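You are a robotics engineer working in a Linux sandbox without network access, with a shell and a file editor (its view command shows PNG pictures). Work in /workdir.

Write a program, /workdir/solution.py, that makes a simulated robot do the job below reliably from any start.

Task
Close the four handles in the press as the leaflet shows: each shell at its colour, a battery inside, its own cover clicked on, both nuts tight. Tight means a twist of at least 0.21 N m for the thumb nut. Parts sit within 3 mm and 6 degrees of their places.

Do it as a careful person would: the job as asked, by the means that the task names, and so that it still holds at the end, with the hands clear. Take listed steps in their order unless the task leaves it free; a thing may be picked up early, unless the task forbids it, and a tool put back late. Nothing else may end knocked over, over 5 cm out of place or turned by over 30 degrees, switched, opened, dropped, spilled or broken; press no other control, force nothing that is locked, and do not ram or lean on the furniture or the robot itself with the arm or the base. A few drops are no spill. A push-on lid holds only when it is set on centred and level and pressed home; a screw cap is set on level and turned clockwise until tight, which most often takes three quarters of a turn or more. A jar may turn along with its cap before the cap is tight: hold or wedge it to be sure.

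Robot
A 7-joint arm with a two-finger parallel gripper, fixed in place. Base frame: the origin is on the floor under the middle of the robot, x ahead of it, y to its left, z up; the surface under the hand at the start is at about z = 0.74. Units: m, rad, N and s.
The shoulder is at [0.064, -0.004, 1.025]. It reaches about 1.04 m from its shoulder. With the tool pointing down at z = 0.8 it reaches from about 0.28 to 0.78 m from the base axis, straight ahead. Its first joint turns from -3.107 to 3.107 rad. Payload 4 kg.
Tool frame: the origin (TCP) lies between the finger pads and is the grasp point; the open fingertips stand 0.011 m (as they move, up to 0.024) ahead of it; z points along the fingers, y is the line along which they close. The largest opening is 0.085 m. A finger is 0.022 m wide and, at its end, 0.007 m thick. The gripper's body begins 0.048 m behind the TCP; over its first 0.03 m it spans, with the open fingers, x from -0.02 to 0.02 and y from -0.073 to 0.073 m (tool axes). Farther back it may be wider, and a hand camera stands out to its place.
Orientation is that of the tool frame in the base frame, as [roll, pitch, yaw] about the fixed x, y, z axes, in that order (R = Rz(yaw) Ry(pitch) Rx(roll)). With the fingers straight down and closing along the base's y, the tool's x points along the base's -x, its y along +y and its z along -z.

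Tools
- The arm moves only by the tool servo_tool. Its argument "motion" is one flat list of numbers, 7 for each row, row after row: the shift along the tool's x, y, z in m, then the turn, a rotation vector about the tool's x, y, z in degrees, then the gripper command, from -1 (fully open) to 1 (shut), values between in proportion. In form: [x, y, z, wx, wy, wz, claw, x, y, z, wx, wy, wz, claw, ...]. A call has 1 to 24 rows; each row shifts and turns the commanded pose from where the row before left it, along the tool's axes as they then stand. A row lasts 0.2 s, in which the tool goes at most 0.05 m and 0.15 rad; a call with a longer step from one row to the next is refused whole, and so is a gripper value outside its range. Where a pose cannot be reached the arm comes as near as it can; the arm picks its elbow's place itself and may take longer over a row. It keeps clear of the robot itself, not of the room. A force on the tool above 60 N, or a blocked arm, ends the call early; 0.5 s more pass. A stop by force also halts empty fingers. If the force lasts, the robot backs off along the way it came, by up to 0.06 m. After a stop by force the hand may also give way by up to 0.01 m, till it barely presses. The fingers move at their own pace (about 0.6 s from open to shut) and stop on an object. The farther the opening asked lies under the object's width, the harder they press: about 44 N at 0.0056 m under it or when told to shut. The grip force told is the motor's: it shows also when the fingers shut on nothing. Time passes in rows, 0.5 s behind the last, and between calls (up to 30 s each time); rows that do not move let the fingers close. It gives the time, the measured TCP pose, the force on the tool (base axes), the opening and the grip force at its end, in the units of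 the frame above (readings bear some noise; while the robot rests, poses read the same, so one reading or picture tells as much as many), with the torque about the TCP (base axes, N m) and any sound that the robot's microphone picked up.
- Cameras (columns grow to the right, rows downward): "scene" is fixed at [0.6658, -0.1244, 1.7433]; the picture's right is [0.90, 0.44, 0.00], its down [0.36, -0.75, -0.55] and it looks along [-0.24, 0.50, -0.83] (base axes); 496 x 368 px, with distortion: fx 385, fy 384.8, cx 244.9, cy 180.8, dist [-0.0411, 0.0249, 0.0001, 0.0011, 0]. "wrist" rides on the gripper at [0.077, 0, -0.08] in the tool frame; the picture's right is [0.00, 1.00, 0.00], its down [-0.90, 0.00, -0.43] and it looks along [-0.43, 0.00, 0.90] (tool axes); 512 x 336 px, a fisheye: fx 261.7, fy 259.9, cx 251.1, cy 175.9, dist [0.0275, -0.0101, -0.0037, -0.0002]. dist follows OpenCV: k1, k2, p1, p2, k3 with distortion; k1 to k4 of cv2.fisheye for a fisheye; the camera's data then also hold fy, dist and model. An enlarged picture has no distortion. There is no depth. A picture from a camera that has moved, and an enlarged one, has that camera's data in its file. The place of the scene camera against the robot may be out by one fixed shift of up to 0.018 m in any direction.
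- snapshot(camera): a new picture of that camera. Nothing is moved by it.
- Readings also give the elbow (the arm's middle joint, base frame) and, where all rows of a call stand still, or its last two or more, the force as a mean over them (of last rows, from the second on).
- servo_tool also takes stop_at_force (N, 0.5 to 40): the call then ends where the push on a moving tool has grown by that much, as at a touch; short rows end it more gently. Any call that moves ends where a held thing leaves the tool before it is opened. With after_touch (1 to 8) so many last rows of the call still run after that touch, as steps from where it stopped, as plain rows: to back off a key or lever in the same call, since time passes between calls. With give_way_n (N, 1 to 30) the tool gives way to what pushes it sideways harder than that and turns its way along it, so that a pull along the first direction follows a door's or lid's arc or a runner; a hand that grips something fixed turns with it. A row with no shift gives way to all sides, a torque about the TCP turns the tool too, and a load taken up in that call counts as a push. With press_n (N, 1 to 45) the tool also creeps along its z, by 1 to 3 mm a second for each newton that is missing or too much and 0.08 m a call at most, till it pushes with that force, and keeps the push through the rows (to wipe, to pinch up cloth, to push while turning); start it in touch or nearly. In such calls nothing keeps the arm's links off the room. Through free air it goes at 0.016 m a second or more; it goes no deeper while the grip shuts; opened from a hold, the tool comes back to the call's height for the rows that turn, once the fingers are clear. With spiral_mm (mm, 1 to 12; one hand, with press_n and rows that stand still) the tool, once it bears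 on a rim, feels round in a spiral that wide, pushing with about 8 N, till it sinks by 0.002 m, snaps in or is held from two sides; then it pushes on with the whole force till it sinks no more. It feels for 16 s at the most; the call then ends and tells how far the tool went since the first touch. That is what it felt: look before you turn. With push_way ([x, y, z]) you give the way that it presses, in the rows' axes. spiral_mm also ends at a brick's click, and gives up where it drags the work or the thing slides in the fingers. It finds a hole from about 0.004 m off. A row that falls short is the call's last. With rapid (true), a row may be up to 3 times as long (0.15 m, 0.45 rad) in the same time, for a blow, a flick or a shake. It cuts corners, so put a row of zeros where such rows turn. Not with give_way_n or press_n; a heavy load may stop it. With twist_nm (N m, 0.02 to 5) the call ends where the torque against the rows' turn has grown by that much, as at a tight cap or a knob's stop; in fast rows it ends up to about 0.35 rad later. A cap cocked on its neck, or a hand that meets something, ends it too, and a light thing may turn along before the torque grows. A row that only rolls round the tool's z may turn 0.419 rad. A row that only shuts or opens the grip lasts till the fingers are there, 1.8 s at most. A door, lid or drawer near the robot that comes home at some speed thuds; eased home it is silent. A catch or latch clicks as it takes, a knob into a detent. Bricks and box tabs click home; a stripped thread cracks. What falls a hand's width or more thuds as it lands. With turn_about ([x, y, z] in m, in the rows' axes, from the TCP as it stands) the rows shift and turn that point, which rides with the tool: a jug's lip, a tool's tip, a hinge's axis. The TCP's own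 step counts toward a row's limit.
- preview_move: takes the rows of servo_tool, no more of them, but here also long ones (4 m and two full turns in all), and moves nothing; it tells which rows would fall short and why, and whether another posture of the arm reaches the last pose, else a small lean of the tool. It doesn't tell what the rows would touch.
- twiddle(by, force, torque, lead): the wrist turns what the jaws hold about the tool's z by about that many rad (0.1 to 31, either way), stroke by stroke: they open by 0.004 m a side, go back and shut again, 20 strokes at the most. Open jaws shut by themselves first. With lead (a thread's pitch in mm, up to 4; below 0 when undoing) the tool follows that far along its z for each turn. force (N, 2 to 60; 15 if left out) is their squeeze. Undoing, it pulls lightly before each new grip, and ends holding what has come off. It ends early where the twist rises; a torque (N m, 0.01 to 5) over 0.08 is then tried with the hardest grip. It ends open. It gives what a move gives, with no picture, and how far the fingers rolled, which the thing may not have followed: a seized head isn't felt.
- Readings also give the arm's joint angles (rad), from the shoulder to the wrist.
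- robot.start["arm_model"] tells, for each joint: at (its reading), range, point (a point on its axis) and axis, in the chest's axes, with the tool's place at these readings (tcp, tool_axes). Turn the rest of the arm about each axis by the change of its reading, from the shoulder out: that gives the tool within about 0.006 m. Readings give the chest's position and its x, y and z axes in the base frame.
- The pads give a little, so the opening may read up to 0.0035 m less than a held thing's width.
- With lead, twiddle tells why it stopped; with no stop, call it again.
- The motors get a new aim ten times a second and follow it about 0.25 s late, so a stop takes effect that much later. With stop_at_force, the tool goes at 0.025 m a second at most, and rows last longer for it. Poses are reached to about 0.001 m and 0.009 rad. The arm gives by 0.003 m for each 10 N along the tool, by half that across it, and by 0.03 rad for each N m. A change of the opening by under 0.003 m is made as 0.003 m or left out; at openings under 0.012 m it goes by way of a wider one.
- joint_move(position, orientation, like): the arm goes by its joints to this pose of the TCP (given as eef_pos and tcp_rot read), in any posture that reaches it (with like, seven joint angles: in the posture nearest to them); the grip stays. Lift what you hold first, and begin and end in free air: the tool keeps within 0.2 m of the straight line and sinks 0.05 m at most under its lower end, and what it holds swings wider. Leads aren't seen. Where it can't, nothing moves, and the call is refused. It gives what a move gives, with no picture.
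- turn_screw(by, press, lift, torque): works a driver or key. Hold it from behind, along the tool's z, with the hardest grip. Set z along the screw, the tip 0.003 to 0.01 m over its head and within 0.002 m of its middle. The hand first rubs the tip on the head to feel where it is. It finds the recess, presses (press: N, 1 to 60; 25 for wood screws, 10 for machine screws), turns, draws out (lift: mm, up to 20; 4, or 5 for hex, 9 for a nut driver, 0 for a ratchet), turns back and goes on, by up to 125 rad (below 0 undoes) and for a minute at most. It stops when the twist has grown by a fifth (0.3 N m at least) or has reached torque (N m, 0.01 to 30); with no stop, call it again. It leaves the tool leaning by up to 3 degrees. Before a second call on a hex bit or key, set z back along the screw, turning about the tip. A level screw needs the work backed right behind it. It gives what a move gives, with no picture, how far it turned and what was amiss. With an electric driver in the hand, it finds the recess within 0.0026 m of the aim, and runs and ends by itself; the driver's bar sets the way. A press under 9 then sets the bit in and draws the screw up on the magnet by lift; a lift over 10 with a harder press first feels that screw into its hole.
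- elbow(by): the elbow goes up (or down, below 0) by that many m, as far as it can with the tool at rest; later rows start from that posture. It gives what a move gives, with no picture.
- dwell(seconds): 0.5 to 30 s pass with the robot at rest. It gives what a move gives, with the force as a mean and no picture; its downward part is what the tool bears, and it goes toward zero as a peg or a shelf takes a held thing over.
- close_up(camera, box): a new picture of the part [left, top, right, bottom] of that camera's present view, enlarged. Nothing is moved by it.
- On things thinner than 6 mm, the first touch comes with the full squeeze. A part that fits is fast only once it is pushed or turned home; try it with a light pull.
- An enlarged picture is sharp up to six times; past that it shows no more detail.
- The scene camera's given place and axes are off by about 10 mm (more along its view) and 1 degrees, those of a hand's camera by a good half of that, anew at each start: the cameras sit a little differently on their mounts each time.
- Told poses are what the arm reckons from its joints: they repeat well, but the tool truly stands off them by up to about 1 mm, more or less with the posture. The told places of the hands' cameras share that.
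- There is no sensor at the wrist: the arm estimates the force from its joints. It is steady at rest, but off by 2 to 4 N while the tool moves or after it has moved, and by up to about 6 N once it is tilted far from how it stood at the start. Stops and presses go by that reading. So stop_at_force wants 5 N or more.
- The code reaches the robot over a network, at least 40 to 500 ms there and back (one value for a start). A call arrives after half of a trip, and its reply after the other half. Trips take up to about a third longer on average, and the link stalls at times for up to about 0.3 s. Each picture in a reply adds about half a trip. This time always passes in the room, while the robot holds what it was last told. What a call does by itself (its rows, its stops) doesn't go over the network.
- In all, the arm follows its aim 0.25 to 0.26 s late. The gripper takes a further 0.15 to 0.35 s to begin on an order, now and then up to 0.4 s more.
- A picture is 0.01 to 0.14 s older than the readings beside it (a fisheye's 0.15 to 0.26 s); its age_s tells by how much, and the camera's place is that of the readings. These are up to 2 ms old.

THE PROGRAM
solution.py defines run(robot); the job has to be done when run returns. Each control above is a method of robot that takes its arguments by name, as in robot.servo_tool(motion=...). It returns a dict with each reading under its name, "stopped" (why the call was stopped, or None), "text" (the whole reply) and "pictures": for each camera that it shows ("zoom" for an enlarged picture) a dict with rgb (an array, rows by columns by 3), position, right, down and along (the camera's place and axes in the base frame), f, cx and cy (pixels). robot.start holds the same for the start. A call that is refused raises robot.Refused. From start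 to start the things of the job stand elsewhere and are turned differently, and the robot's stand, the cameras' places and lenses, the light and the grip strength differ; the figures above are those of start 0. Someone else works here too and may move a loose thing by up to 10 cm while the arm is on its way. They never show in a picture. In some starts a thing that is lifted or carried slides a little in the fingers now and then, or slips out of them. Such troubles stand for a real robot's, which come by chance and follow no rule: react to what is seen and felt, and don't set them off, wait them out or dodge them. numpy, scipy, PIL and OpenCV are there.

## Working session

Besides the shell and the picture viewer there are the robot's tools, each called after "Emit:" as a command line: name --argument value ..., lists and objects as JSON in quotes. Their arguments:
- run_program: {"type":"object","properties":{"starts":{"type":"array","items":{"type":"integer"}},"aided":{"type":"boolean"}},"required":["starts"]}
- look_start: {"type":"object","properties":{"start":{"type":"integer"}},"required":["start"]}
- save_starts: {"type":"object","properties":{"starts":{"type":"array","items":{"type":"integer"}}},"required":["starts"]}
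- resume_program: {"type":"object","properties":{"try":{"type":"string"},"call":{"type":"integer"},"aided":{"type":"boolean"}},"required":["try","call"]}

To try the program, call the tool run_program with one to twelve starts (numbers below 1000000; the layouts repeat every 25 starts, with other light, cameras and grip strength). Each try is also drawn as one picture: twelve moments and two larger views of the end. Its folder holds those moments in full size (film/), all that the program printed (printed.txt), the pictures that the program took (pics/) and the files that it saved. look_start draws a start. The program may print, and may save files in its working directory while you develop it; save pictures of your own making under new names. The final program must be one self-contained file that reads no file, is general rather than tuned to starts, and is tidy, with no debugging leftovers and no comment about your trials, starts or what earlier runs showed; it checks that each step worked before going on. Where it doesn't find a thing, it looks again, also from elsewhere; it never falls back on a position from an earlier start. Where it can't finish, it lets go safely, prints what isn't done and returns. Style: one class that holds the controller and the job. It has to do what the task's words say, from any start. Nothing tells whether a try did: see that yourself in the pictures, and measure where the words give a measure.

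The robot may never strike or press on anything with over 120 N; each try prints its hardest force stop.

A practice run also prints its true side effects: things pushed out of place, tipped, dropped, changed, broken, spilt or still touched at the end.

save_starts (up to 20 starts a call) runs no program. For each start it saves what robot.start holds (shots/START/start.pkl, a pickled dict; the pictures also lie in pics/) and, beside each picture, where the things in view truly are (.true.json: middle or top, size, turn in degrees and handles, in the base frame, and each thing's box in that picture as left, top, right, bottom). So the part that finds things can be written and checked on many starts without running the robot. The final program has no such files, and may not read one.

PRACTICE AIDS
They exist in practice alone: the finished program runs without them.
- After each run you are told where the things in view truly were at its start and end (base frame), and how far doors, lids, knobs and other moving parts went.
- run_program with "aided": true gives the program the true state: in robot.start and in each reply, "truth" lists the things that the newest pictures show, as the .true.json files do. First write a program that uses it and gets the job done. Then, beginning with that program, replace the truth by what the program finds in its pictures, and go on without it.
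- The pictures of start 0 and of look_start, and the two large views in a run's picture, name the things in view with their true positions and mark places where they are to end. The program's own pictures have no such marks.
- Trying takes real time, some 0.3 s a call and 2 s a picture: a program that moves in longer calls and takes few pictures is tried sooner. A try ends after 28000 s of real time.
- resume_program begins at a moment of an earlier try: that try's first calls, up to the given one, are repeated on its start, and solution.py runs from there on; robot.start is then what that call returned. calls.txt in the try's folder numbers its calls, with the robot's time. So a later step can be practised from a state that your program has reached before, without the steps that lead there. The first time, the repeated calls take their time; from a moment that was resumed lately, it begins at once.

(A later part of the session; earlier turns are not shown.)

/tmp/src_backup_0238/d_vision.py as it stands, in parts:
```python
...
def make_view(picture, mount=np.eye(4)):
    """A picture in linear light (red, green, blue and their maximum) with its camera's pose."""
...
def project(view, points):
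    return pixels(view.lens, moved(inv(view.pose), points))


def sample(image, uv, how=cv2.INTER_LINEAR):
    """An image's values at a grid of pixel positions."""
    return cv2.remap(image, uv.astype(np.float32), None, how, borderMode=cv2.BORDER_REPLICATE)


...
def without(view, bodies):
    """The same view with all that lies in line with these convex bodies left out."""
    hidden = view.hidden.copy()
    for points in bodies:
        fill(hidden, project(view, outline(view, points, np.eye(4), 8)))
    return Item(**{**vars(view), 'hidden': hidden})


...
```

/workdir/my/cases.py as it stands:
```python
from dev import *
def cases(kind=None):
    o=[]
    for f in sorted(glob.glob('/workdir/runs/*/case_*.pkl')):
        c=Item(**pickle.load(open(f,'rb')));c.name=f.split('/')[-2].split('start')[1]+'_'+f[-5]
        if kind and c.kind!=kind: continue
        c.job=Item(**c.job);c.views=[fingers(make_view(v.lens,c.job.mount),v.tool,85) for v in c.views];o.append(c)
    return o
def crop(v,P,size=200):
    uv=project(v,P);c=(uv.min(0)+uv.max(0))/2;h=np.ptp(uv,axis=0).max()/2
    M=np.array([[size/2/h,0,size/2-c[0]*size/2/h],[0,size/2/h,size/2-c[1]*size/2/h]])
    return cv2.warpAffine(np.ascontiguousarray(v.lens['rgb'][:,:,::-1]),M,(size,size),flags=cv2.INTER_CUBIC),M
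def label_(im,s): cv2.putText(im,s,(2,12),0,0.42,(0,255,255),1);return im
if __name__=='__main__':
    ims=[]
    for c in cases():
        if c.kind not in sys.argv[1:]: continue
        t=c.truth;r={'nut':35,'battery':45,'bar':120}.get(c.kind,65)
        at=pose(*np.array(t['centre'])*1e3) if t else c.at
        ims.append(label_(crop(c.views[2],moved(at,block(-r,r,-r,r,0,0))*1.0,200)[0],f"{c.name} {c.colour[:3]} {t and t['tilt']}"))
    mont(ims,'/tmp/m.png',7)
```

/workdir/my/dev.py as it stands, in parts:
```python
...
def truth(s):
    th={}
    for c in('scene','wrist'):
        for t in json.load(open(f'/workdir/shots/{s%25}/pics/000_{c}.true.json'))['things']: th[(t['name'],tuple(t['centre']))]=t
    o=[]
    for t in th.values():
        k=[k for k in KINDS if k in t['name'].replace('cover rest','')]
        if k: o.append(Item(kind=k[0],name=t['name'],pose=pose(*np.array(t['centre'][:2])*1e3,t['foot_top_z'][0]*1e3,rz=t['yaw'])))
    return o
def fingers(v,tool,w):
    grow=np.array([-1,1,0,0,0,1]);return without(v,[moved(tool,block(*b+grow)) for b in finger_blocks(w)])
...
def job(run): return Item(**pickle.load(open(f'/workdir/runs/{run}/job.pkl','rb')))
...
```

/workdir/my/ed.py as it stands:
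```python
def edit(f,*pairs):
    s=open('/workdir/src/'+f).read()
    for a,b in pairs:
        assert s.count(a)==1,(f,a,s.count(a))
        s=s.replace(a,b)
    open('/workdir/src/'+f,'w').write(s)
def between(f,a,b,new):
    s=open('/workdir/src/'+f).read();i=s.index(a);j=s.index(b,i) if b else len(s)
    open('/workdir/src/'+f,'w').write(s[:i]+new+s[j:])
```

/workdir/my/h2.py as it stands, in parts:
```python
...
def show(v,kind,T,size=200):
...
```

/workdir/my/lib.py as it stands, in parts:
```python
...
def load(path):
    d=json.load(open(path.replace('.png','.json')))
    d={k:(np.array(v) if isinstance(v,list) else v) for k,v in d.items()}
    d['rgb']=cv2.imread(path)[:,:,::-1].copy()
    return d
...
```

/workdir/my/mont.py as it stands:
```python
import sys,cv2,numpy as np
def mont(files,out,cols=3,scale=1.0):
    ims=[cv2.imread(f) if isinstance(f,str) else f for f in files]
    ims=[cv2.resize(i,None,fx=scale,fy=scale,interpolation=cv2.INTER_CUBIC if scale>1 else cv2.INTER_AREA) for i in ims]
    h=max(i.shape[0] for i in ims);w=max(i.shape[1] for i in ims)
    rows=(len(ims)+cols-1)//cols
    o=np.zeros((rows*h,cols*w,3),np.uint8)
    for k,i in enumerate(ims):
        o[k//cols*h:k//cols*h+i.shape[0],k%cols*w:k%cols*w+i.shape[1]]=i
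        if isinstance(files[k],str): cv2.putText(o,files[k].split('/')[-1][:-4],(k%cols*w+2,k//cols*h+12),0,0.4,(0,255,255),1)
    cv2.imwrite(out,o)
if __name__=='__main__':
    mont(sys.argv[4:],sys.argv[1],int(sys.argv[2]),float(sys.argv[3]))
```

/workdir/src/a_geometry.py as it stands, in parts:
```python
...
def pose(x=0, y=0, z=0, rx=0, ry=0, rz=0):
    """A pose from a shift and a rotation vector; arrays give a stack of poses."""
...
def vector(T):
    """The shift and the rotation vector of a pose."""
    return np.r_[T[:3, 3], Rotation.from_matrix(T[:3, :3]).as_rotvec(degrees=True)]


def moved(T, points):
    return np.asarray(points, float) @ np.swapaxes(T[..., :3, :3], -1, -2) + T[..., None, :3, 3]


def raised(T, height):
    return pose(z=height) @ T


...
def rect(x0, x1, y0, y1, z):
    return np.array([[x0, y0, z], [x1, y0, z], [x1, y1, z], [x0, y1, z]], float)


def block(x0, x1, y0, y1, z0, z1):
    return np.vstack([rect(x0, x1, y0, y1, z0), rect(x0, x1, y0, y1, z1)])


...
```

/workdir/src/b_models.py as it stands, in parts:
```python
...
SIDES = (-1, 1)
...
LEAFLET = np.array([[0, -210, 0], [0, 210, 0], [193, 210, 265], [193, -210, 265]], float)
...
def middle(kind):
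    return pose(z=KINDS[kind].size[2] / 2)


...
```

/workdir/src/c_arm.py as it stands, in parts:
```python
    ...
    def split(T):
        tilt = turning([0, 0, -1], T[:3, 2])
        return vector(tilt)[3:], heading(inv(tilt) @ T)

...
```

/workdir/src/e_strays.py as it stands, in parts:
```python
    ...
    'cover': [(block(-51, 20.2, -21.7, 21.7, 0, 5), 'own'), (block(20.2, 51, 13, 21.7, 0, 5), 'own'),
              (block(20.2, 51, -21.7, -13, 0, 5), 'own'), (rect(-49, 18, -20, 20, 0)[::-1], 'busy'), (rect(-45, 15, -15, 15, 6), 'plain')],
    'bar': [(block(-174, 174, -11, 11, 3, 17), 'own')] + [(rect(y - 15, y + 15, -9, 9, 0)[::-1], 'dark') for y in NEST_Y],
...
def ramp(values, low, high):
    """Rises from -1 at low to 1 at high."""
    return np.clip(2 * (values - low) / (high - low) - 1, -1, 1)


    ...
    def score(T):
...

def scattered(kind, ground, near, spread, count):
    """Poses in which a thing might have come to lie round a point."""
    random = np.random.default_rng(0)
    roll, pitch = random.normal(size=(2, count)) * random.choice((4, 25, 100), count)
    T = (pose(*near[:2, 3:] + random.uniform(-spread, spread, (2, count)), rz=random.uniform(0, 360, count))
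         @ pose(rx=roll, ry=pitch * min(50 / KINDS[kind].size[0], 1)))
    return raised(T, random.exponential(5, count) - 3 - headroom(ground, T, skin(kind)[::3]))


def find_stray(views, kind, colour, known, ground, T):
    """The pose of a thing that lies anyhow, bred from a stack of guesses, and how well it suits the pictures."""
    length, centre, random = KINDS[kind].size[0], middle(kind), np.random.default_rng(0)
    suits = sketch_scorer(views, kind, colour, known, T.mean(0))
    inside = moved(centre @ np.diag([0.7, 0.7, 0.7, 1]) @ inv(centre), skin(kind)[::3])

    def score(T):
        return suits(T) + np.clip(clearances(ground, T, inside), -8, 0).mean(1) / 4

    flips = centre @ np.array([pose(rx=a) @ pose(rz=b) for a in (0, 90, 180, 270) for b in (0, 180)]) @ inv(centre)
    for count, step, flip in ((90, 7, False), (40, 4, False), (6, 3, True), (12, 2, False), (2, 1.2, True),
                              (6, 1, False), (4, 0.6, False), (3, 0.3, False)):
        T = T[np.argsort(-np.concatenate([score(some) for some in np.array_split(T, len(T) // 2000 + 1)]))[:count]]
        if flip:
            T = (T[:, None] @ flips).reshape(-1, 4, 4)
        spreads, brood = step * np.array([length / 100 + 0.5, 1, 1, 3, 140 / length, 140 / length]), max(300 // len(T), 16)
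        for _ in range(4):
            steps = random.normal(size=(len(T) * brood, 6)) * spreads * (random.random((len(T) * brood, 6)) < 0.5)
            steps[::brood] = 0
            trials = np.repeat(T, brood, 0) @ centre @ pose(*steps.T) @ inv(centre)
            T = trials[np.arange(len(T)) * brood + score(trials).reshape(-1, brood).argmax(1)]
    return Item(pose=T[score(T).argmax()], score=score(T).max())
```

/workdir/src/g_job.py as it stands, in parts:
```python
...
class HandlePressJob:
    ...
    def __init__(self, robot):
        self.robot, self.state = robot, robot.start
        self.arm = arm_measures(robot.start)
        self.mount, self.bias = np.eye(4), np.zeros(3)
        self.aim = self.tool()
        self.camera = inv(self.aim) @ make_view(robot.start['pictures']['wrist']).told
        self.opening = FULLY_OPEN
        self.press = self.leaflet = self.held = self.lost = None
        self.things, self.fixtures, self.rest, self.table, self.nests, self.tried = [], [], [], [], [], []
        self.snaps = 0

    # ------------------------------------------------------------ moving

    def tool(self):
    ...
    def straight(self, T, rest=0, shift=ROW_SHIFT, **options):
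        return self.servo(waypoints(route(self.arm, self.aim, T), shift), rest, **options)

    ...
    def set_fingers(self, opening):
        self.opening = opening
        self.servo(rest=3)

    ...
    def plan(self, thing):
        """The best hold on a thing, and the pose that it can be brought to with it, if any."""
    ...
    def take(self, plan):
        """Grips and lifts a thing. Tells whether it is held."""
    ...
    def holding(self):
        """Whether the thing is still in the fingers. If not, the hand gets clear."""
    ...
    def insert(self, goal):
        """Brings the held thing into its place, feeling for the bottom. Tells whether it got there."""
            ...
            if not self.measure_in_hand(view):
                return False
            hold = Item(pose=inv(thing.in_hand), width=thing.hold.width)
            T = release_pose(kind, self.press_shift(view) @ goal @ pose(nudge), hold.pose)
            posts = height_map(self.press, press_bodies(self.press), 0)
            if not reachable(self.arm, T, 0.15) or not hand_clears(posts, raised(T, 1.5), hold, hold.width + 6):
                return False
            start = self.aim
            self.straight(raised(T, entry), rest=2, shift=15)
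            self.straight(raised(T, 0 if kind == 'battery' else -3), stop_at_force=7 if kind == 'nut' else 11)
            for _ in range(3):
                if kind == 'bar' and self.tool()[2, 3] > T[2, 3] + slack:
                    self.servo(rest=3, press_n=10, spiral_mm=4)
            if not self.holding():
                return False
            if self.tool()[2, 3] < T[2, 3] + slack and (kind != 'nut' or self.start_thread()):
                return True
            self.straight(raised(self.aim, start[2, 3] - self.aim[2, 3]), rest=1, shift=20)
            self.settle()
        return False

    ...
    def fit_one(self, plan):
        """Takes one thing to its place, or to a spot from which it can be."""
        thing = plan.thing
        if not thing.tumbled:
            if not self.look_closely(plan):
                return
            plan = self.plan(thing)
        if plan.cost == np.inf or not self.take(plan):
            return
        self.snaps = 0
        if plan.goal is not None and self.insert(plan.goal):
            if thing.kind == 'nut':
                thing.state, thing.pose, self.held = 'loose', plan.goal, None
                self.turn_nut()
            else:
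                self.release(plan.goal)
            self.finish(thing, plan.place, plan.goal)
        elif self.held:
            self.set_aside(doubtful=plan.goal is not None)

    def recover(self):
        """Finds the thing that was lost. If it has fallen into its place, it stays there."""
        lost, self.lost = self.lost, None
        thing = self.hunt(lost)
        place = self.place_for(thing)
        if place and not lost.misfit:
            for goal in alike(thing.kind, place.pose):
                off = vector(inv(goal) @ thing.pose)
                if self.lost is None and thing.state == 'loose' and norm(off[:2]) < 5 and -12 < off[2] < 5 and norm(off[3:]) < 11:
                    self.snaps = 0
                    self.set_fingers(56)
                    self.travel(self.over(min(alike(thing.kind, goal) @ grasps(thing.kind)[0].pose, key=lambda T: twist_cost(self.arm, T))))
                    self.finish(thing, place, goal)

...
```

View /workdir/my/tmp.png

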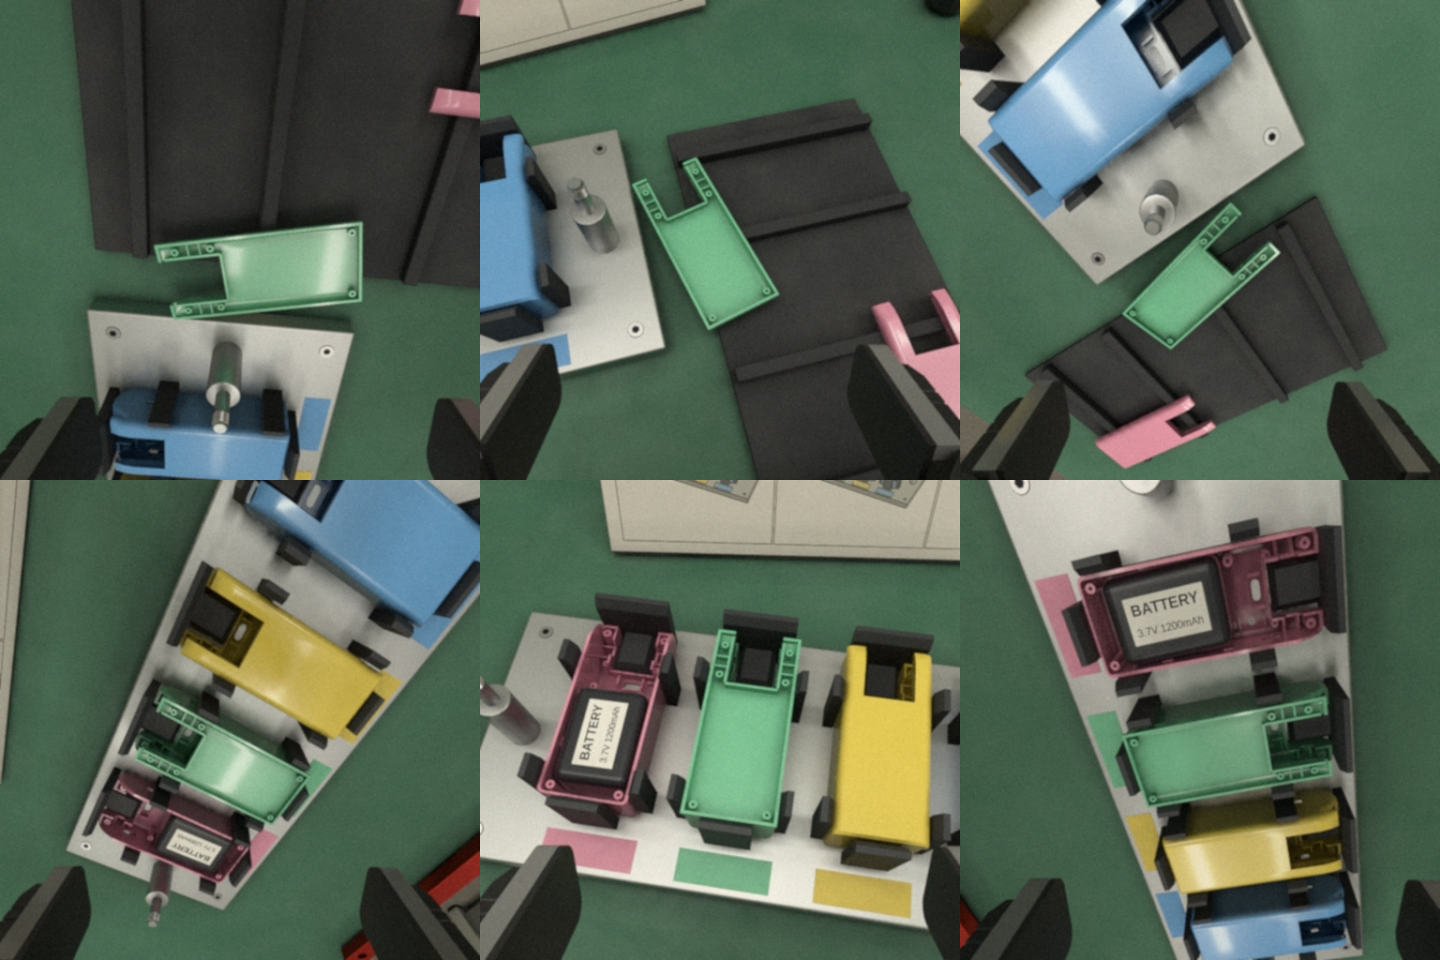

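```bash
cd /workdir/my && cat > xs.py <<'E'
from dev import *
from h2 import show
from cases import label_
def xs(kind=None,close=True,runs='0[12]*'):
    for f in sorted(glob.glob(f'/workdir/runs/{runs}/x_*.pkl')):
        c=Item(**pickle.load(open(f,'rb')))
        if c.close!=close or kind and c.lost.kind!=kind: continue
        c.name=f.split('/')[-2].replace('_start','s')[1:]+'_'+f[-7:-4];c.kind=c.lost.kind;c.colour=c.lost.colour
        c.job=Item(**c.job);c.views=[fingers(make_view(v.lens,c.job.mount),v.tool,85) for v in c.views]
        if c.job.leaflet is not None: c.views=[without(v,[moved(c.job.leaflet,LEAFLET)]) for v in c.views]
        mid=c.pose@middle(c.kind)
        tr=[x for x in (c.truth or []) if c.kind in x['name'].replace('cover rest','') and (c.colour in('black','red') or c.colour in x['name'])]
        c.t=min(tr,key=lambda x:norm(np.array(x['centre'])*1e3-mid[:3,3])) if tr else None
        c.err=None if not tr else mid[:3,3]-np.array(c.t['centre'])*1e3
        c.tilt=np.degrees(np.arccos(c.pose[2,2].clip(-1,1)));c.ttilt=c.t and c.t.get('tilt',0)
        yield c
E
cat > r1.py <<'E'
from xs import *
def ribs(view,T,z):
    o=[]
    for s in SIDES:
        x,y=np.meshgrid(np.arange(22,44.1,0.5),s*np.array([16.5,17.5,18.5]))
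        uv=project(view,moved(T,np.c_[x.ravel(),y.ravel(),np.full(x.size,z)])).reshape(x.shape+(2,))
        p=np.log(sample(view.light[...,3],uv)+0.02).mean(0)
        p=cv2.GaussianBlur(p[None],(0,0),1)[0]
        o.append(np.median(abs(p[4:-4]*2-p[8:]-p[:-8])))
    return o
for c in xs('cover'):
    if c.name.startswith('18s75') and c.name>'18s75_330': continue
    print(c.name,c.colour[:3],'%.2f'%c.score,c.err,'tilt %.0f'%c.tilt,c.ttilt,np.array([[ (inv(c.pose)@v.pose)[2,3]/norm((inv(c.pose)@v.pose)[:3,3]),*ribs(v,c.pose,3)] for v in c.views]).ravel())
E
python3 r1.py
```

```text
18s75_257 gre 1.30 [-0.89  0.37  3.01] tilt 0 180 [0.9  0.62 0.7  0.9  0.75 0.89 0.9  0.72 0.68]
18s75_290 gre 1.02 [-0.3   0.37  3.57] tilt 1 179 [0.9  0.57 0.59 0.89 0.76 0.94 0.9  0.66 0.68]
18s75_323 gre 1.00 [0.37 0.4  3.85] tilt 1 179 [0.9  0.71 0.56 0.89 0.75 0.8  0.9  0.69 0.64]
18s76_237 yel 1.13 [-0.71  0.27  2.97] tilt 7 0 [0.82 0.04 0.03 0.91 0.01 0.01 0.93 0.02 0.03]
18s76_259 yel 1.12 [-0.43 -0.53  2.45] tilt 7 0 [0.82 0.04 0.03 0.92 0.01 0.01 0.92 0.03 0.03]
18s76_279 yel 1.10 [-0.62 -0.62  2.48] tilt 6 0 [0.83 0.03 0.04 0.91 0.01 0.   0.92 0.04 0.03]
18s76_301 yel 1.11 [-0.81 -0.1   2.04] tilt 5 0 [0.84 0.04 0.05 0.92 0.01 0.01 0.91 0.02 0.04]
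18s76_321 yel 1.11 [-0.27  0.    2.2 ] tilt 6 0 [0.83 0.05 0.04 0.91 0.01 0.01 0.92 0.02 0.04]
18s76_343 yel 1.11 [-0.39 -0.4   2.2 ] tilt 6 0 [0.83 0.04 0.05 0.92 0.01 0.   0.92 0.05 0.04]
18s76_363 yel 1.09 [-0.88 -0.77  2.08] tilt 5 0 [0.84 0.04 0.05 0.92 0.   0.01 0.91 0.03 0.04]
18s76_385 yel 1.11 [ 0.05 -0.52  2.02] tilt 6 0 [0.83 0.04 0.05 0.91 0.01 0.01 0.92 0.04 0.04]
18s76_405 yel 1.10 [-0.81 -0.78  2.08] tilt 6 0 [0.83 0.04 0.04 0.92 0.01 0.   0.92 0.03 0.04]
18s76_427 yel 1.10 [-0.15 -0.26  2.06] tilt 5 0 [0.83 0.04 0.05 0.92 0.01 0.01 0.91 0.02 0.04]
18s76_447 yel 1.08 [-0.31 -0.39  1.91] tilt 5 0 [0.84 0.04 0.04 0.92 0.01 0.01 0.92 0.02 0.03]
18s76_469 yel 1.11 [-0.99 -0.1   2.31] tilt 7 0 [0.82 0.05 0.05 0.91 0.01 0.01 0.93 0.04 0.04]
18s76_489 yel 1.10 [-0.2  -0.01  1.61] tilt 5 0 [0.84 0.04 0.05 0.92 0.01 0.   0.91 0.02 0.03]
18s76_511 yel 1.12 [-0.5  -0.57  2.37] tilt 6 0 [0.83 0.04 0.05 0.91 0.01 0.   0.92 0.03 0.04]
18s76_531 yel 1.11 [-0.86 -0.28  2.09] tilt 7 0 [0.82 0.04 0.04 0.91 0.01 0.01 0.92 0.03 0.03]
18s76_553 yel 1.09 [-0.19 -0.54  2.07] tilt 6 0 [0.82 0.03 0.04 0.92 0.01 0.01 0.92 0.05 0.04]
18s76_573 yel 1.09 [-1.08 -0.91  2.2 ] tilt 6 0 [0.82 0.04 0.05 0.92 0.01 0.01 0.92 0.03 0.03]
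18s76_595 yel 1.10 [-0.92 -0.16  2.09] tilt 5 0 [0.84 0.03 0.04 0.92 0.01 0.   0.91 0.02 0.04]
18s76_615 yel 1.08 [-0.3  -0.59  2.48] tilt 7 0 [0.83 0.03 0.04 0.91 0.01 0.01 0.92 0.02 0.04]
18s76_637 yel 1.09 [-0.43 -0.7   1.95] tilt 6 0 [0.83 0.04 0.04 0.92 0.01 0.01 0.92 0.03 0.04]
18s76_657 yel 1.10 [-0.91 -0.94  1.63] tilt 5 0 [0.84 0.03 0.05 0.92 0.01 0.01 0.91 0.02 0.04]
18s76_679 yel 1.09 [-0.73 -0.48  2.13] tilt 6 0 [0.82 0.05 0.05 0.92 0.   0.01 0.92 0.02 0.03]
18s76_699 yel 1.09 [-0.87 -1.09  2.18] tilt 6 0 [0.83 0.05 0.05 0.92 0.01 0.01 0.92 0.02 0.04]
18s76_721 yel 1.10 [-0.27 -0.2   2.16] tilt 5 0 [0.84 0.03 0.05 0.92 0.01 0.01 0.91 0.04 0.03]
18s77_247 gre 1.55 [-0.98  1.41  0.36] tilt 0 0 [0.89 0.02 0.02 0.91 0.02 0.01 0.89 0.04 0.03]
18s77_288 pin 1.60 [-0.92  0.22  0.5 ] tilt 12 12 [0.78 0.01 0.03 0.98 0.01 0.02 0.94 0.03 0.02]
18s85_383 blu 1.17 [-1.24 -1.22  0.43] tilt 21 20 [1.   0.03 0.02 0.79 0.01 0.01 0.72 0.04 0.02]
18s86_227 pin 1.53 [-0.12  0.34  0.29] tilt 0 0 [0.89 0.01 0.01 0.96 0.   0.01 0.89 0.01 0.02]
```

```bash
cd /workdir && W=230 my/lg 018_start76 214 262 | grep -v 'observe\|take_note\|forget' | sed 's/q3=.*q7=[-0-9.]*//' ; grep -i 'snap\|click' runs/018_start76/log.txt | grep heard | cut -c1-40,150-300 | head
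```

```text
 214 519.2 . servo 7 [ -95.9 -228. 78.3 0.2 0.2 -1.6] w=62.4 F=[-0.1 0. 0.7] 
 216 525.9 . servo 4 [ -96.7 -227.8 33.2 0.2 0.3 -1.6] w=62.4 F=[0. 0.5 3. ] 
 217 527.1 . servo 2 {'stop_at_force': 12} [ -97. -227.4 17.1 0.2 0.2 -2.1] w=62.4 F=[-0.4 0.1 2.7] 
 218 528.7 . servo 3 [ -96.6 -227.6 17.7 0.2 0.2 -2.1] w=43.6 F=[-0.5 0.1 2.8] 
 219 530.2 . servo 4 [ -96.6 -228. 52.8 0.2 0.2 -2.1] w=43.6 F=[ 0. -0.9 -0.1] 
 219 530.2 < take True (0.1s)
 219 530.2 > insert [ 5.5 -35.4 27.2 0. 0. 0. ]
 220 533.9 . servo 15 [ 0.1 -36.3 66.8 0.4 0. 0.3] w=43.6 F=[ 0.6 -0.3 2.5] 
 221 533.9 in_hand True change [ 0.4 -0.2 0.5 -0.5 -0.5 0.3] vs plan [-0.2 -0.2 0.5 -0.5 -0.5 0.3] share=0.94 shown=0.73 (0.5s)
 221 533.9 press_shift [-0.2 -0.2 0.3 0. 0. 0. ]
 222 537.1 . servo 5 [ 0.3 -35.7 59. 0.5 0.6 -0.2] w=58.4 F=[ 0.9 -1.2 2.5]  stopped=FORCED DROP: it left the tool
 223 538.4 . servo 2 {'stop_at_force': 11} [ 2.4 -37.7 56.6 0.6 0.1 -0.2] w=10.4 F=[0.7 0.3 6.1]  TOUCH
 224 540.5 . servo 3 [ 2.3 -37.5 56.7 0.6 -0. -0.2] w=20.0 F=[-0.8 0.2 2.6] 
 225 541.7 . servo 3 [ 1.2 -35.7 73.1 0.6 0.7 -0.2] w=20.0 F=[-0.2 -1.4 -0.1] 
 225 541.7 ! NOT HOLDING
 225 541.7 < insert False (0.8s)
 225 541.7 > recover
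 225 541.7 > hunt <yellow cover lost [ 2.4 -37.7 56.6 0.6 0.1 -0.2]>
 226 545.0 . servo 13 [ 13.8 -73.7 166.3 -0.3 8.2 -72.7] w=85.2 F=[-0.1 0.8 0.4] 
 228 548.6 . servo 14 [-89.7 -34.1 148.1 -0.1 -36.9 -2.5] w=85.2 F=[-1.8 0.3 -0.4] 
 230 552.2 . servo 14 [ 16.9 -1.1 168.6 0.1 8.2 67.4] w=85.2 F=[ 0.7 -1.1 1.7] 
 231 552.2 EXAMINE wide yellow cover score=1.31 [ 6.6 -36. 32.9] tilt=7 TRUE err [-0.6 0.2 3. ] tilt 0
 232 562.3 . servo 22 [ 12.2 -55.9 166.9 0. 8.1 -72.4] w=85.2 F=[ 0.1 -0.3 2.1] 
 234 566.1 . servo 15 [-89. -31.7 129.9 -0.1 -44.8 -2.3] w=85.2 F=[-1.7 -0.6 0.6] 
 236 569.9 . servo 15 [ 13.9 -17.1 167. 0.2 8.3 67.6] w=85.2 F=[ 0.3 -0.6 1.3] 
 237 569.9 EXAMINE close yellow cover score=1.13 [ 6.6 -35.9 32.9] tilt=7 TRUE err [-0.7 0.3 3. ] tilt 0
 237 569.9 < hunt <yellow cover loose tumbled [ 6.6 -36.2 29.9 -6.7 -0.2 -0.1]> (15.3s)
 238 581.6 . servo 3 [ 13.9 -17. 167.1 0.2 8.1 67.6] w=56.4 F=[ 0.3 -0.5 1.2] 
 239 584.9 . servo 13 [ -0.2 -35.6 106.5 -0.1 0. 0.1] w=56.4 F=[-0.1 -0.3 2.5] 
 239 584.9 > finish <yellow cover loose tumbled [ 6.6 -36.2 29.9 -6.7 -0.2 -0.1]> namespace(nest=namespace(colour='yellow', y=-35, shell=array([[ 0.7, -0.7, 0. , 479.1],
 240 584.9 press_shift [-0. 0.2 0.3 0. 0. 0.1]
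 240 584.9 inspect cover [ 0.5 0. -0.4 -0.6 -1. 0. ] share=0.81 shown=0.87 (0.1s)
 240 584.9 < sits True (0.1s)
 240 584.9 > click [ 5.5 -35.4 27.2 0. 0. 0. ]
 241 586.7 . servo 3 [ -0.2 -35.5 106.5 -0.1 -0. 0.2] w=0.0 F=[ 0. -0.4 2.3] 
 242 587.9 . servo 3 [ -3.8 -35.6 66.8 -0.1 -0. 0.2] w=0.0 F=[ 0.9 -1.4 2.6] 
 243 589.0 . servo 2 {'stop_at_force': 7} [ -3.1 -35.7 56.2 -0.1 -0.1 0.1] w=0.0 F=[-0.5 -1.4 6.2] 
 244 591.1 . servo 8 {'press_n': 18} [ -2.5 -35.8 55.9 -0.1 -0.2 0.1] w=0.0 F=[-3.9 -4.3 19.3] 
 245 593.3 . servo 8 {'press_n': 30} [ -2.7 -35.5 55.7 -0.1 -0.4 0.2] w=0.0 F=[-5.4 -6.6 29.4] 
 246 595.5 . servo 8 {'press_n': 45} [ -2.7 -35.5 55.5 -0. -0.5 0.2] w=0.0 F=[-9.5 -9.2 45. ] 
 247 597.5 . servo 7 [ -2.9 -35.2 89.7 0. 0.2 0.2] w=0.0 F=[-0.4 -0.4 0.5] 
 247 597.5 < click False (0.0s)
 247 597.5 < finish None (0.2s)
 247 597.5 < recover None (15.6s)
 247 597.5 > recover
 247 597.5 > hunt <yellow cover lost [ 5.5 -35.4 27.2 0. 0. 0. ]>
 248 600.7 . servo 13 [ 18.1 -72.7 169.4 -0. 7.5 -72.3] w=85.2 F=[-0.4 -0.5 1.4] 
 250 604.3 . servo 14 [-85.8 -31.4 147.9 -0.3 -37. -2.3] w=85.2 F=[-1.8 -0.6 -0.4] 
 252 607.9 . servo 14 [ 21. 1.3 169.5 -0.1 8.1 67.7] w=85.2 F=[-0.6 -1.7 1. ] 
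 253 607.9 EXAMINE wide yellow cover score=1.30 [ 7.1 -35.6 32.7] tilt=7 TRUE err [-0.5 -0.2 2.8] tilt 0
 254 618.1 . servo 22 [ 13.3 -54.9 167.6 0.1 7.9 -72.6] w=85.2 F=[0.4 0.3 1.5] 
 256 622.0 . servo 15 [-87.8 -31.1 130. -0.3 -44.9 -2.2] w=85.2 F=[-0.8 -2.5 0.7] 
 258 625.9 . servo 15 [ 14.9 -16.1 166.5 -0.3 8.3 67.5] w=85.2 F=[-0.4 -1.2 1.7] 
 259 625.9 EXAMINE close yellow cover score=1.12 [ 7. -35.9 32.3] tilt=7 TRUE err [-0.4 -0.5 2.4] tilt 0
 259 625.9 < hunt <yellow cover loose tumbled [ 7. -36.3 29.4 -6.6 -0.5 -0.1]> (15.7s)
 259 625.9 < recover None (15.7s)
 259 625.9 > fit_one plan(<yellow cover loose tumbled [ 7. -36.3 29.4 -6.6 -0.5 -0.1]> hold=[-5. 0. 22.3 -0. 0. 0. ] 0.6 w=44 open=62 goal=True cost=18.3)
 260 639.7 . servo 13 [ 1.8 -33.4 111.9 -6.8 -0.6 -0.1] w=85.2 F=[-1.3 0. 1.2] 
 261 641.7 . servo 3 [ 1.8 -33.4 111.9 -6.8 -0.6 -0.1] w=62.4 F=[-1.4 0. 1.2] 
 262 643.1 . servo 4 [ 2.2 -31.2 71.4 -6.8 -0.6 -0.1] w=62.4 F=[-0.3 -0.9 1.7] 
 212  514.9       . servo 8 {'press_n': 
 223  538.4     . servo 2 {'stop_at_forc2: the force on the tool changed by as much as was asked; the commanded pose now lies on the row's line, as far along as the tool got heard=snap stoppe
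```

```bash
cd /workdir && for r in 018_start77 018_start78 018_start86 018_start75 018_start76 015_start5{0,1,2,3}; do grep -A9 'inspect cover' runs/$r/log.txt | grep 'inspect\|stop_at\|press_n' | sed 's/  */ /g; s/\[ /[/g' | awk '/inspect/{printf "\n%s insp dz=%s ry=%s", $1,$7,$9; next} {match($0,/\} \[[^]]*\]/); split(substr($0,RSTART+3,RLENGTH-4),a," "); printf " | z=%s%s", a[3], ($0~/heard/?"*":"")}' | head -8; done
```

```text
201 insp dz=0.8 ry=-0.8 | z=58.2 | z=57.5 | z=56.2*
220 insp dz=0.7 ry=-0.8 | z=58. | z=57. | z=56.3*
261 insp dz=0.9 ry=-1. | z=58.1 | z=57.4 | z=56.1*
302 insp dz=0.6 ry=-1. | z=58. | z=57. | z=56.2*
159 insp dz=0.9 ry=-0.6 | z=58.4 | z=57.*
178 insp dz=0.8 ry=-0.6 | z=58.7 | z=56.8*
201 insp dz=0.7 ry=-1. | z=58.5 | z=58. | z=56.6*
220 insp dz=0.8 ry=-1. | z=58.6 | z=56.7*
164 insp dz=0.9 ry=-0.8 | z=58.3 | z=57.6 | z=56.2*
183 insp dz=1. ry=-0.7 | z=58.1 | z=56.5*
201 insp dz=1. ry=-1. | z=57.9 | z=56.5*
242 insp dz=0.9 ry=-1.1 | z=58.1 | z=57.6 | z=56.1*
213 insp dz=0.8 ry=-1. | z=57.8 | z=56.4*
231 insp dz=0.8 ry=-0.8 | z=58. | z=56.6*
271 insp dz=3.1 ry=-1. | z=55.5 | z=51.4 | z=51.2 | z=51.
304 insp dz=1.7 ry=-2.5 | z=54.8 | z=51.3 | z=51.1 | z=51.
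337 insp dz=2.3 ry=-2.3 | z=55.1 | z=51.8 | z=51.9 | z=51.
370 insp dz=2.2 ry=-2.7 | z=54.4 | z=51.4 | z=51.3 | z=51.1
403 insp dz=1.9 ry=-1.8 | z=54.9 | z=51.2 | z=51. | z=50.9

207 insp dz=0.8 ry=-0.9 | z=57.4 | z=56.9 | z=55.8*
240 insp dz=-0.4 ry=-1. | z=56.2 | z=55.9 | z=55.7 | z=55.5
282 insp dz=0.1 ry=-2.5 | z=56. | z=55.6 | z=55.6 | z=55.4
324 insp dz=-0.1 ry=-1.3 | z=56.1 | z=55.8 | z=55.3 | z=55.2
366 insp dz=0.1 ry=-2.5 | z=56. | z=55.7 | z=55.2 | z=55.1
408 insp dz=0.2 ry=-2.8 | z=56.2 | z=55.8 | z=55.4 | z=55.2
450 insp dz=0.1 ry=-1.5 | z=55.9 | z=55.6 | z=55.4 | z=55.4grep: runs/015_start50/log.txt: No such file or directory
grep: runs/015_start51/log.txt: No such file or directory
grep: runs/015_start52/log.txt: No such file or directory
grep: runs/015_start53/log.txt: No such file or directory
```

```bash
cd /workdir/my && python3 - <<'E'
from ed import *
edit('g_job.py',
("                    self.snaps = 0\n                    self.set_fingers(56)","                    self.set_fingers(56)"),
("""        if plan.cost == np.inf or not self.take(plan):
            return
        self.snaps = 0
""","""        self.snaps = 0
        if plan.cost == np.inf or not self.take(plan):
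            return
"""),
("""            self.straight(raised(T, entry), rest=2, shift=15)
            self.straight(raised(T, 0 if kind == 'battery' else -3), stop_at_force=7 if kind == 'nut' else 11)
""","""            self.straight(raised(T, entry), rest=2, shift=15)
            if not self.holding():
                return False
            self.straight(raised(T, 0 if kind == 'battery' else -3), stop_at_force=7 if kind == 'nut' else 11)
"""))
edit('e_strays.py',
("""(block(20.2, 51, -21.7, -13, 0, 5), 'own'), (rect(-49, 18, -20, 20, 0)[::-1], 'busy'), (rect(-45, 15, -15, 15, 6), 'plain')],""",
 """(block(20.2, 51, -21.7, -13, 0, 5), 'own')],"""),
("def scattered(", '''def shows_underside(view, T):
    """From -1 to 1: whether a cover at T shows the ribs that are under the prongs of its fork."""
    x, y = np.meshgrid(np.arange(22, 44, 0.5), (-18, -17, 17, 18))
    uv = project(view, moved(T, np.c_[x.ravel(), y.ravel(), np.full(x.size, 3)])).reshape(x.shape + (2,))
    shade = cv2.GaussianBlur(np.log(sample(view.light[..., 3], uv) + 0.02), (7, 1), 1)
    return ramp(np.median(abs(2 * shade[:, 4:-4] - shade[:, 8:] - shade[:, :-8]), 1).min(), 0.05, 0.25)


def scattered('''),
)
between('e_strays.py',"    flips = centre @","", '''    def breed(T, count, step, turns=np.eye(4)[None]):
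        T = T[np.argsort(-np.concatenate([score(some) for some in np.array_split(T, len(T) // 2000 + 1)]))[:count]]
        T = (T[:, None] @ turns).reshape(-1, 4, 4)
        spreads, brood = step * np.array([length / 100 + 0.5, 1, 1, 3, 140 / length, 140 / length]), max(300 // len(T), 16)
        for _ in range(4):
            steps = random.normal(size=(len(T) * brood, 6)) * spreads * (random.random((len(T) * brood, 6)) < 0.5)
            steps[::brood] = 0
            trials = np.repeat(T, brood, 0) @ centre @ pose(*steps.T) @ inv(centre)
            T = trials[np.arange(len(T)) * brood + score(trials).reshape(-1, brood).argmax(1)]
        return T

    flips = centre @ np.array([pose(rx=a) @ pose(rz=b) for a in (0, 90, 180, 270) for b in (0, 180)]) @ inv(centre)
    for stage in ((90, 7), (40, 4), (6, 3, flips), (12, 2), (2, 1.2, flips), (6, 1), (4, 0.6), (1, 0.3)):
        T = breed(T, *stage)
    eyes = [(inv(T[0]) @ view.pose)[:3, 3] for view in views]
    if kind == 'cover' and sum(eye[2] / norm(eye) * shows_underside(view, T[0]) for view, eye in zip(views, eyes)) > 0:
        T = breed(breed(T, 1, 0.6, flips[4:5]), 1, 0.3)
    return Item(pose=T[0], score=score(T)[0])


''')
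E
cd ..; for s in 80 81 85; do echo == $s; my/ev 018_start$s | awk '/FORCED|left/{f=1} f' | tail -n 16; done
```

```text
== 80
128 < insert False (0.2s)
140 EXAMINE close blue shell score=1.54 [-1.5 -38. 43.5] tilt=40 TRUE err [-0.3 2. 0.3] tilt 40
140 <blue shell tumbled [-6.1 -45.4 33.2 -38.9 10.5 -18.9]> hold=[-12.1 -4. 29.9 13.1 -13.9 1.6] rough w=44 open=81 goal=False cost=12.7)
146 free_spot (array([-90.8, 233.8, 17.4, -0. , -14. , 30. ]), 'lying', array([-80. , 240. , -13.6, 0. , 0. , 30. ]), 'up', np.float64(1.0), 'drop', 0, np.True_) (0.8s)
163 EXAMINE close blue shell score=1.47 [-78.2 240.5 1.6] tilt=1 TRUE err [0.4 2.5 1.4] tilt 0
165 <blue shell [-78.5 240.7 -13.4 0. 0. 29.4]> hold=[-23. 0. 39.5 -0. -8. -0. ] 16.5 w=44 open=64 goal=True cost=3.9)
180 <pink shell [23.6 237.6 -13.4 0. 0. -62.1]> hold=[-10. 0. 40.7 -0. 0. 0. ] 19 w=44 open=64 goal=True cost=4.5)
187 FORCED DROP: it left the tool
190 < insert False (1.1s)
202 EXAMINE close pink shell score=1.00 [9.4 104.9 15.5] tilt=4 TRUE err [0.3 1.7 1.3] tilt 0
209 <black battery [-124.5 61.8 -13.6 0. 0. -0.4]> hold=[0. 0. 37.5 -0. 0. 0. ] 15 w=38 open=58 goal=True cost=0.0)
224 <black battery [-115.4 -156.2 -13.6 0. 0. -15.7]> hold=[0. 0. 37.5 -0. 0. 0. ] 15 w=38 open=58 goal=True cost=0.0)
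231 FORCED DROP: it left the tool
234 < insert False (0.2s)
246 EXAMINE close black battery score=1.25 [-10.5 -108.2 13.1] tilt=9 TRUE err [2. 0. -1.1] tilt 0
246 < plan noplan (0.4s)
== 81
188 <black battery tumbled [10.2 237. 1.4 -88.2 -2.6 76.1]> hold=[-0. -19.1 17.8 56.7 -56.7 76.4] rough w=53 open=79 goal=False cost=16.4)
194 free_spot (array([-66.7, 248.3, 12. , -0. , -60. , 60. ]), 'lying', array([-60. , 260. , -13.6, 0. , 0. , -30. ]), 'up', np.float64(1.0), 'drop', 0, np.False_) (0.5s)
211 EXAMINE close black battery score=1.35 [-59.2 262.5 -4.6] tilt=178 TRUE err [-0.6 3.3 -6.7] tilt 166
211 <black battery tumbled [-59.5 262.4 7.4 -1.4 0.7 150.3]> hold=[-11.5 -0. -8.9 0. -149.3 -0. ] rough w=38 open=64 goal=False cost=28.2)
218 free_spot (array([-54.9, 265.1, 23.8, -0. , -60. , 45. ]), 'lying', array([-48.5, 271.5, 13. , -0. , 90. , 45. ]), 'up', np.float64(0.0), 'drop', 0, np.False_) (0.3s)
235 EXAMINE close black battery score=1.02 [-41.3 277.3 9.8] tilt=90 TRUE err [1.6 0.3 -2.3] tilt 90
235 <black battery tumbled [-50.2 269.2 9.8 70.1 67.5 -48.1]> hold=[-29.5 0. 23.2 -0. -60. -0. ] rough w=38 open=64 goal=False cost=16.9)
242 free_spot (array([-61.3, 238.7, 10.3, -0. , -60. , 45. ]), 'lying', array([-40. , 260. , -13.6, 0. , -0. , 45. ]), 'up', np.float64(1.0), 'drop', 0, np.True_) (0.3s)
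259 EXAMINE close black battery score=1.50 [-40.8 257.2 -2.6] tilt=5 TRUE err [2.3 0.5 -0.8] tilt 0
263 <black battery [-41.2 258. -13.6 0. 0. -133.8]> hold=[-0. -0. 37.5 -0. -0. 180. ] 15 w=38 open=58 goal=True cost=0.0)
284 <black battery [-80.5 462.7 -13.6 0. 0. 116.2]> hold=[0. 0. 37.5 -0. 0. 0. ] 15 w=38 open=58 goal=True cost=0.4)
314 <black battery [-112.4 -63.1 -13.6 0. 0. 66.2]> hold=[0. 0. 37.5 -0. 0. 0. ] 15 w=38 open=58 goal=True cost=0.5)
321 FORCED DROP: it left the tool
324 < insert False (0.3s)
336 EXAMINE close black battery score=1.19 [-8.5 -108.7 13.8] tilt=11 TRUE err [2.8 -1.3 -0.3] tilt 0
336 < plan noplan (0.6s)
== 85
280 <black battery [-53.7 386.8 -13.6 0. 0. -32.2]> hold=[0. 0. 37.5 -0. 0. 0. ] 15 w=38 open=58 goal=True cost=0.3)
285 FORCED DROP: it left the tool
287 < insert False (0.2s)
299 EXAMINE close black battery score=1.30 [-46. 278.7 -4.3] tilt=176 TRUE err [81. -70.9 -38.5] tilt 0
299 <black battery tumbled [-46.3 279.5 7.6 -3. -3. -29.3]> hold=[6.9 -0. -8.3 177.8 0. 28.2] rough w=38 open=64 goal=False cost=28.4)
306 free_spot (array([-38.5, 275. , 22. , -0. , -70. , 15. ]), 'lying', array([-31.6, 276.9, 13.3, 0. , -90. , 15. ]), 'up', np.float64(-0.0), 'drop', 1, np.False_) (0.2s
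323 EXAMINE close black battery score=1.09 [-22.8 277.1 9.8] tilt=90 TRUE err [-0.4 -1.6 -2.4] tilt 90
323 <black battery tumbled [-34.3 273.5 9.8 -59.6 -74.2 93.6]> hold=[27. -0. 11.9 127.6 -0. 127. ] rough w=38 open=64 goal=False cost=19.8)
330 free_spot (array([-33.6, 243.6, 23.2, -0. , -60. , -15. ]), 'lying', array([-20. , 240. , -13.6, -0. , -0. , 165. ]), 'up', np.float64(1.0), 'drop', 0, np.False_) (0.
347 EXAMINE close black battery score=1.58 [-10.1 236.5 -3. ] tilt=3 TRUE err [-0.7 -2.3 -1.1] tilt 0
351 <black battery [-9.6 237.5 -13.6 0. 0. -13.5]> hold=[0. 0. 37.5 -0. 0. 0. ] 15 w=38 open=58 goal=True cost=0.1)
364 <blue cover [18.2 -251.4 -1.7 0. 0. -0.1]> hold=[-5. 0. 19.7 -0. 0. 0. ] -2 w=44 open=62 goal=True cost=0.3)
369 FORCED DROP: it left the tool
371 < insert False (0.1s)
383 EXAMINE close blue cover score=1.17 [14.1 -198.6 -3.5] tilt=21 TRUE err [-1.2 -1.2 0.4] tilt 20
383 < plan noplan (0.2s)
```

```bash
cd /workdir && python3 - <<'E'
import sys; sys.path.insert(0,'my')
from xs import *
ims=[]
for c in xs(runs='018_start8[0145]'):
    if c.name in('18s80_246','18s81_336','18s85_383') or c.name.startswith('18s84') and c.kind=='battery' and c.score<0.8 and len(ims)<12:
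        r={'battery':50}.get(c.kind,70)
        from cases import crop
        for v in c.views[:2]:
            ims.append(label_(crop(v,moved(pose(*c.pose[:3,3]),block(-r,r,-r,r,0,0)),300)[0],c.name))
        ims.append(show(c.views[2],c.kind,c.pose,300))
        print(c.name, c.score, vector(inv(c.job.press)@c.pose), c.t)
mont(ims,'my/tmp.png',6)
E
```

```text
18s80_246 1.2506112561042035 [ -10.07 -110.1     1.28    3.1   -14.15 -178.61] {'name': 'battery pack', 'centre': [0.551, 0.289, 0.768], 'size': [0.053, 0.038, 0.024], 'yaw': 45.0, 'tilt': 0, 'foot_top_z': [0.756, 0.78]}
18s81_336 1.1874048364844751 [  -8.3  -110.92    2.06  -10.77   -1.1     0.38] {'name': 'battery pack', 'centre': [0.518, 0.255, 0.768], 'size': [0.053, 0.038, 0.024], 'yaw': -134.0, 'tilt': 0, 'foot_top_z': [0.756, 0.78]}
18s84_135 0.6459483499276703 [  3.66  13.55  25.5  -68.4   73.14  66.  ] {'name': 'battery pack', 'centre': [0.361, 0.501, 0.782], 'size': [0.053, 0.038, 0.024], 'yaw': 57.0, 'tilt': 90, 'foot_top_z': [0.756, 0.809]}
18s84_147 0.6148131647996914 [  3.68  13.76  25.73 -74.   -69.43 -69.92] {'name': 'battery pack', 'centre': [0.361, 0.501, 0.782], 'size': [0.053, 0.038, 0.024], 'yaw': 57.0, 'tilt': 90, 'foot_top_z': [0.756, 0.809]}
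18s85_383 1.1737174621928144 [  14.04 -197.51   -6.25   21.35    0.22   -0.04] {'name': 'blue handle cover', 'centre': [0.67, 0.276, 0.75], 'size': [0.102, 0.044, 0.006], 'yaw': 45.0, 'tilt': 20, 'foot_top_z': [0.74, 0.761]}
```

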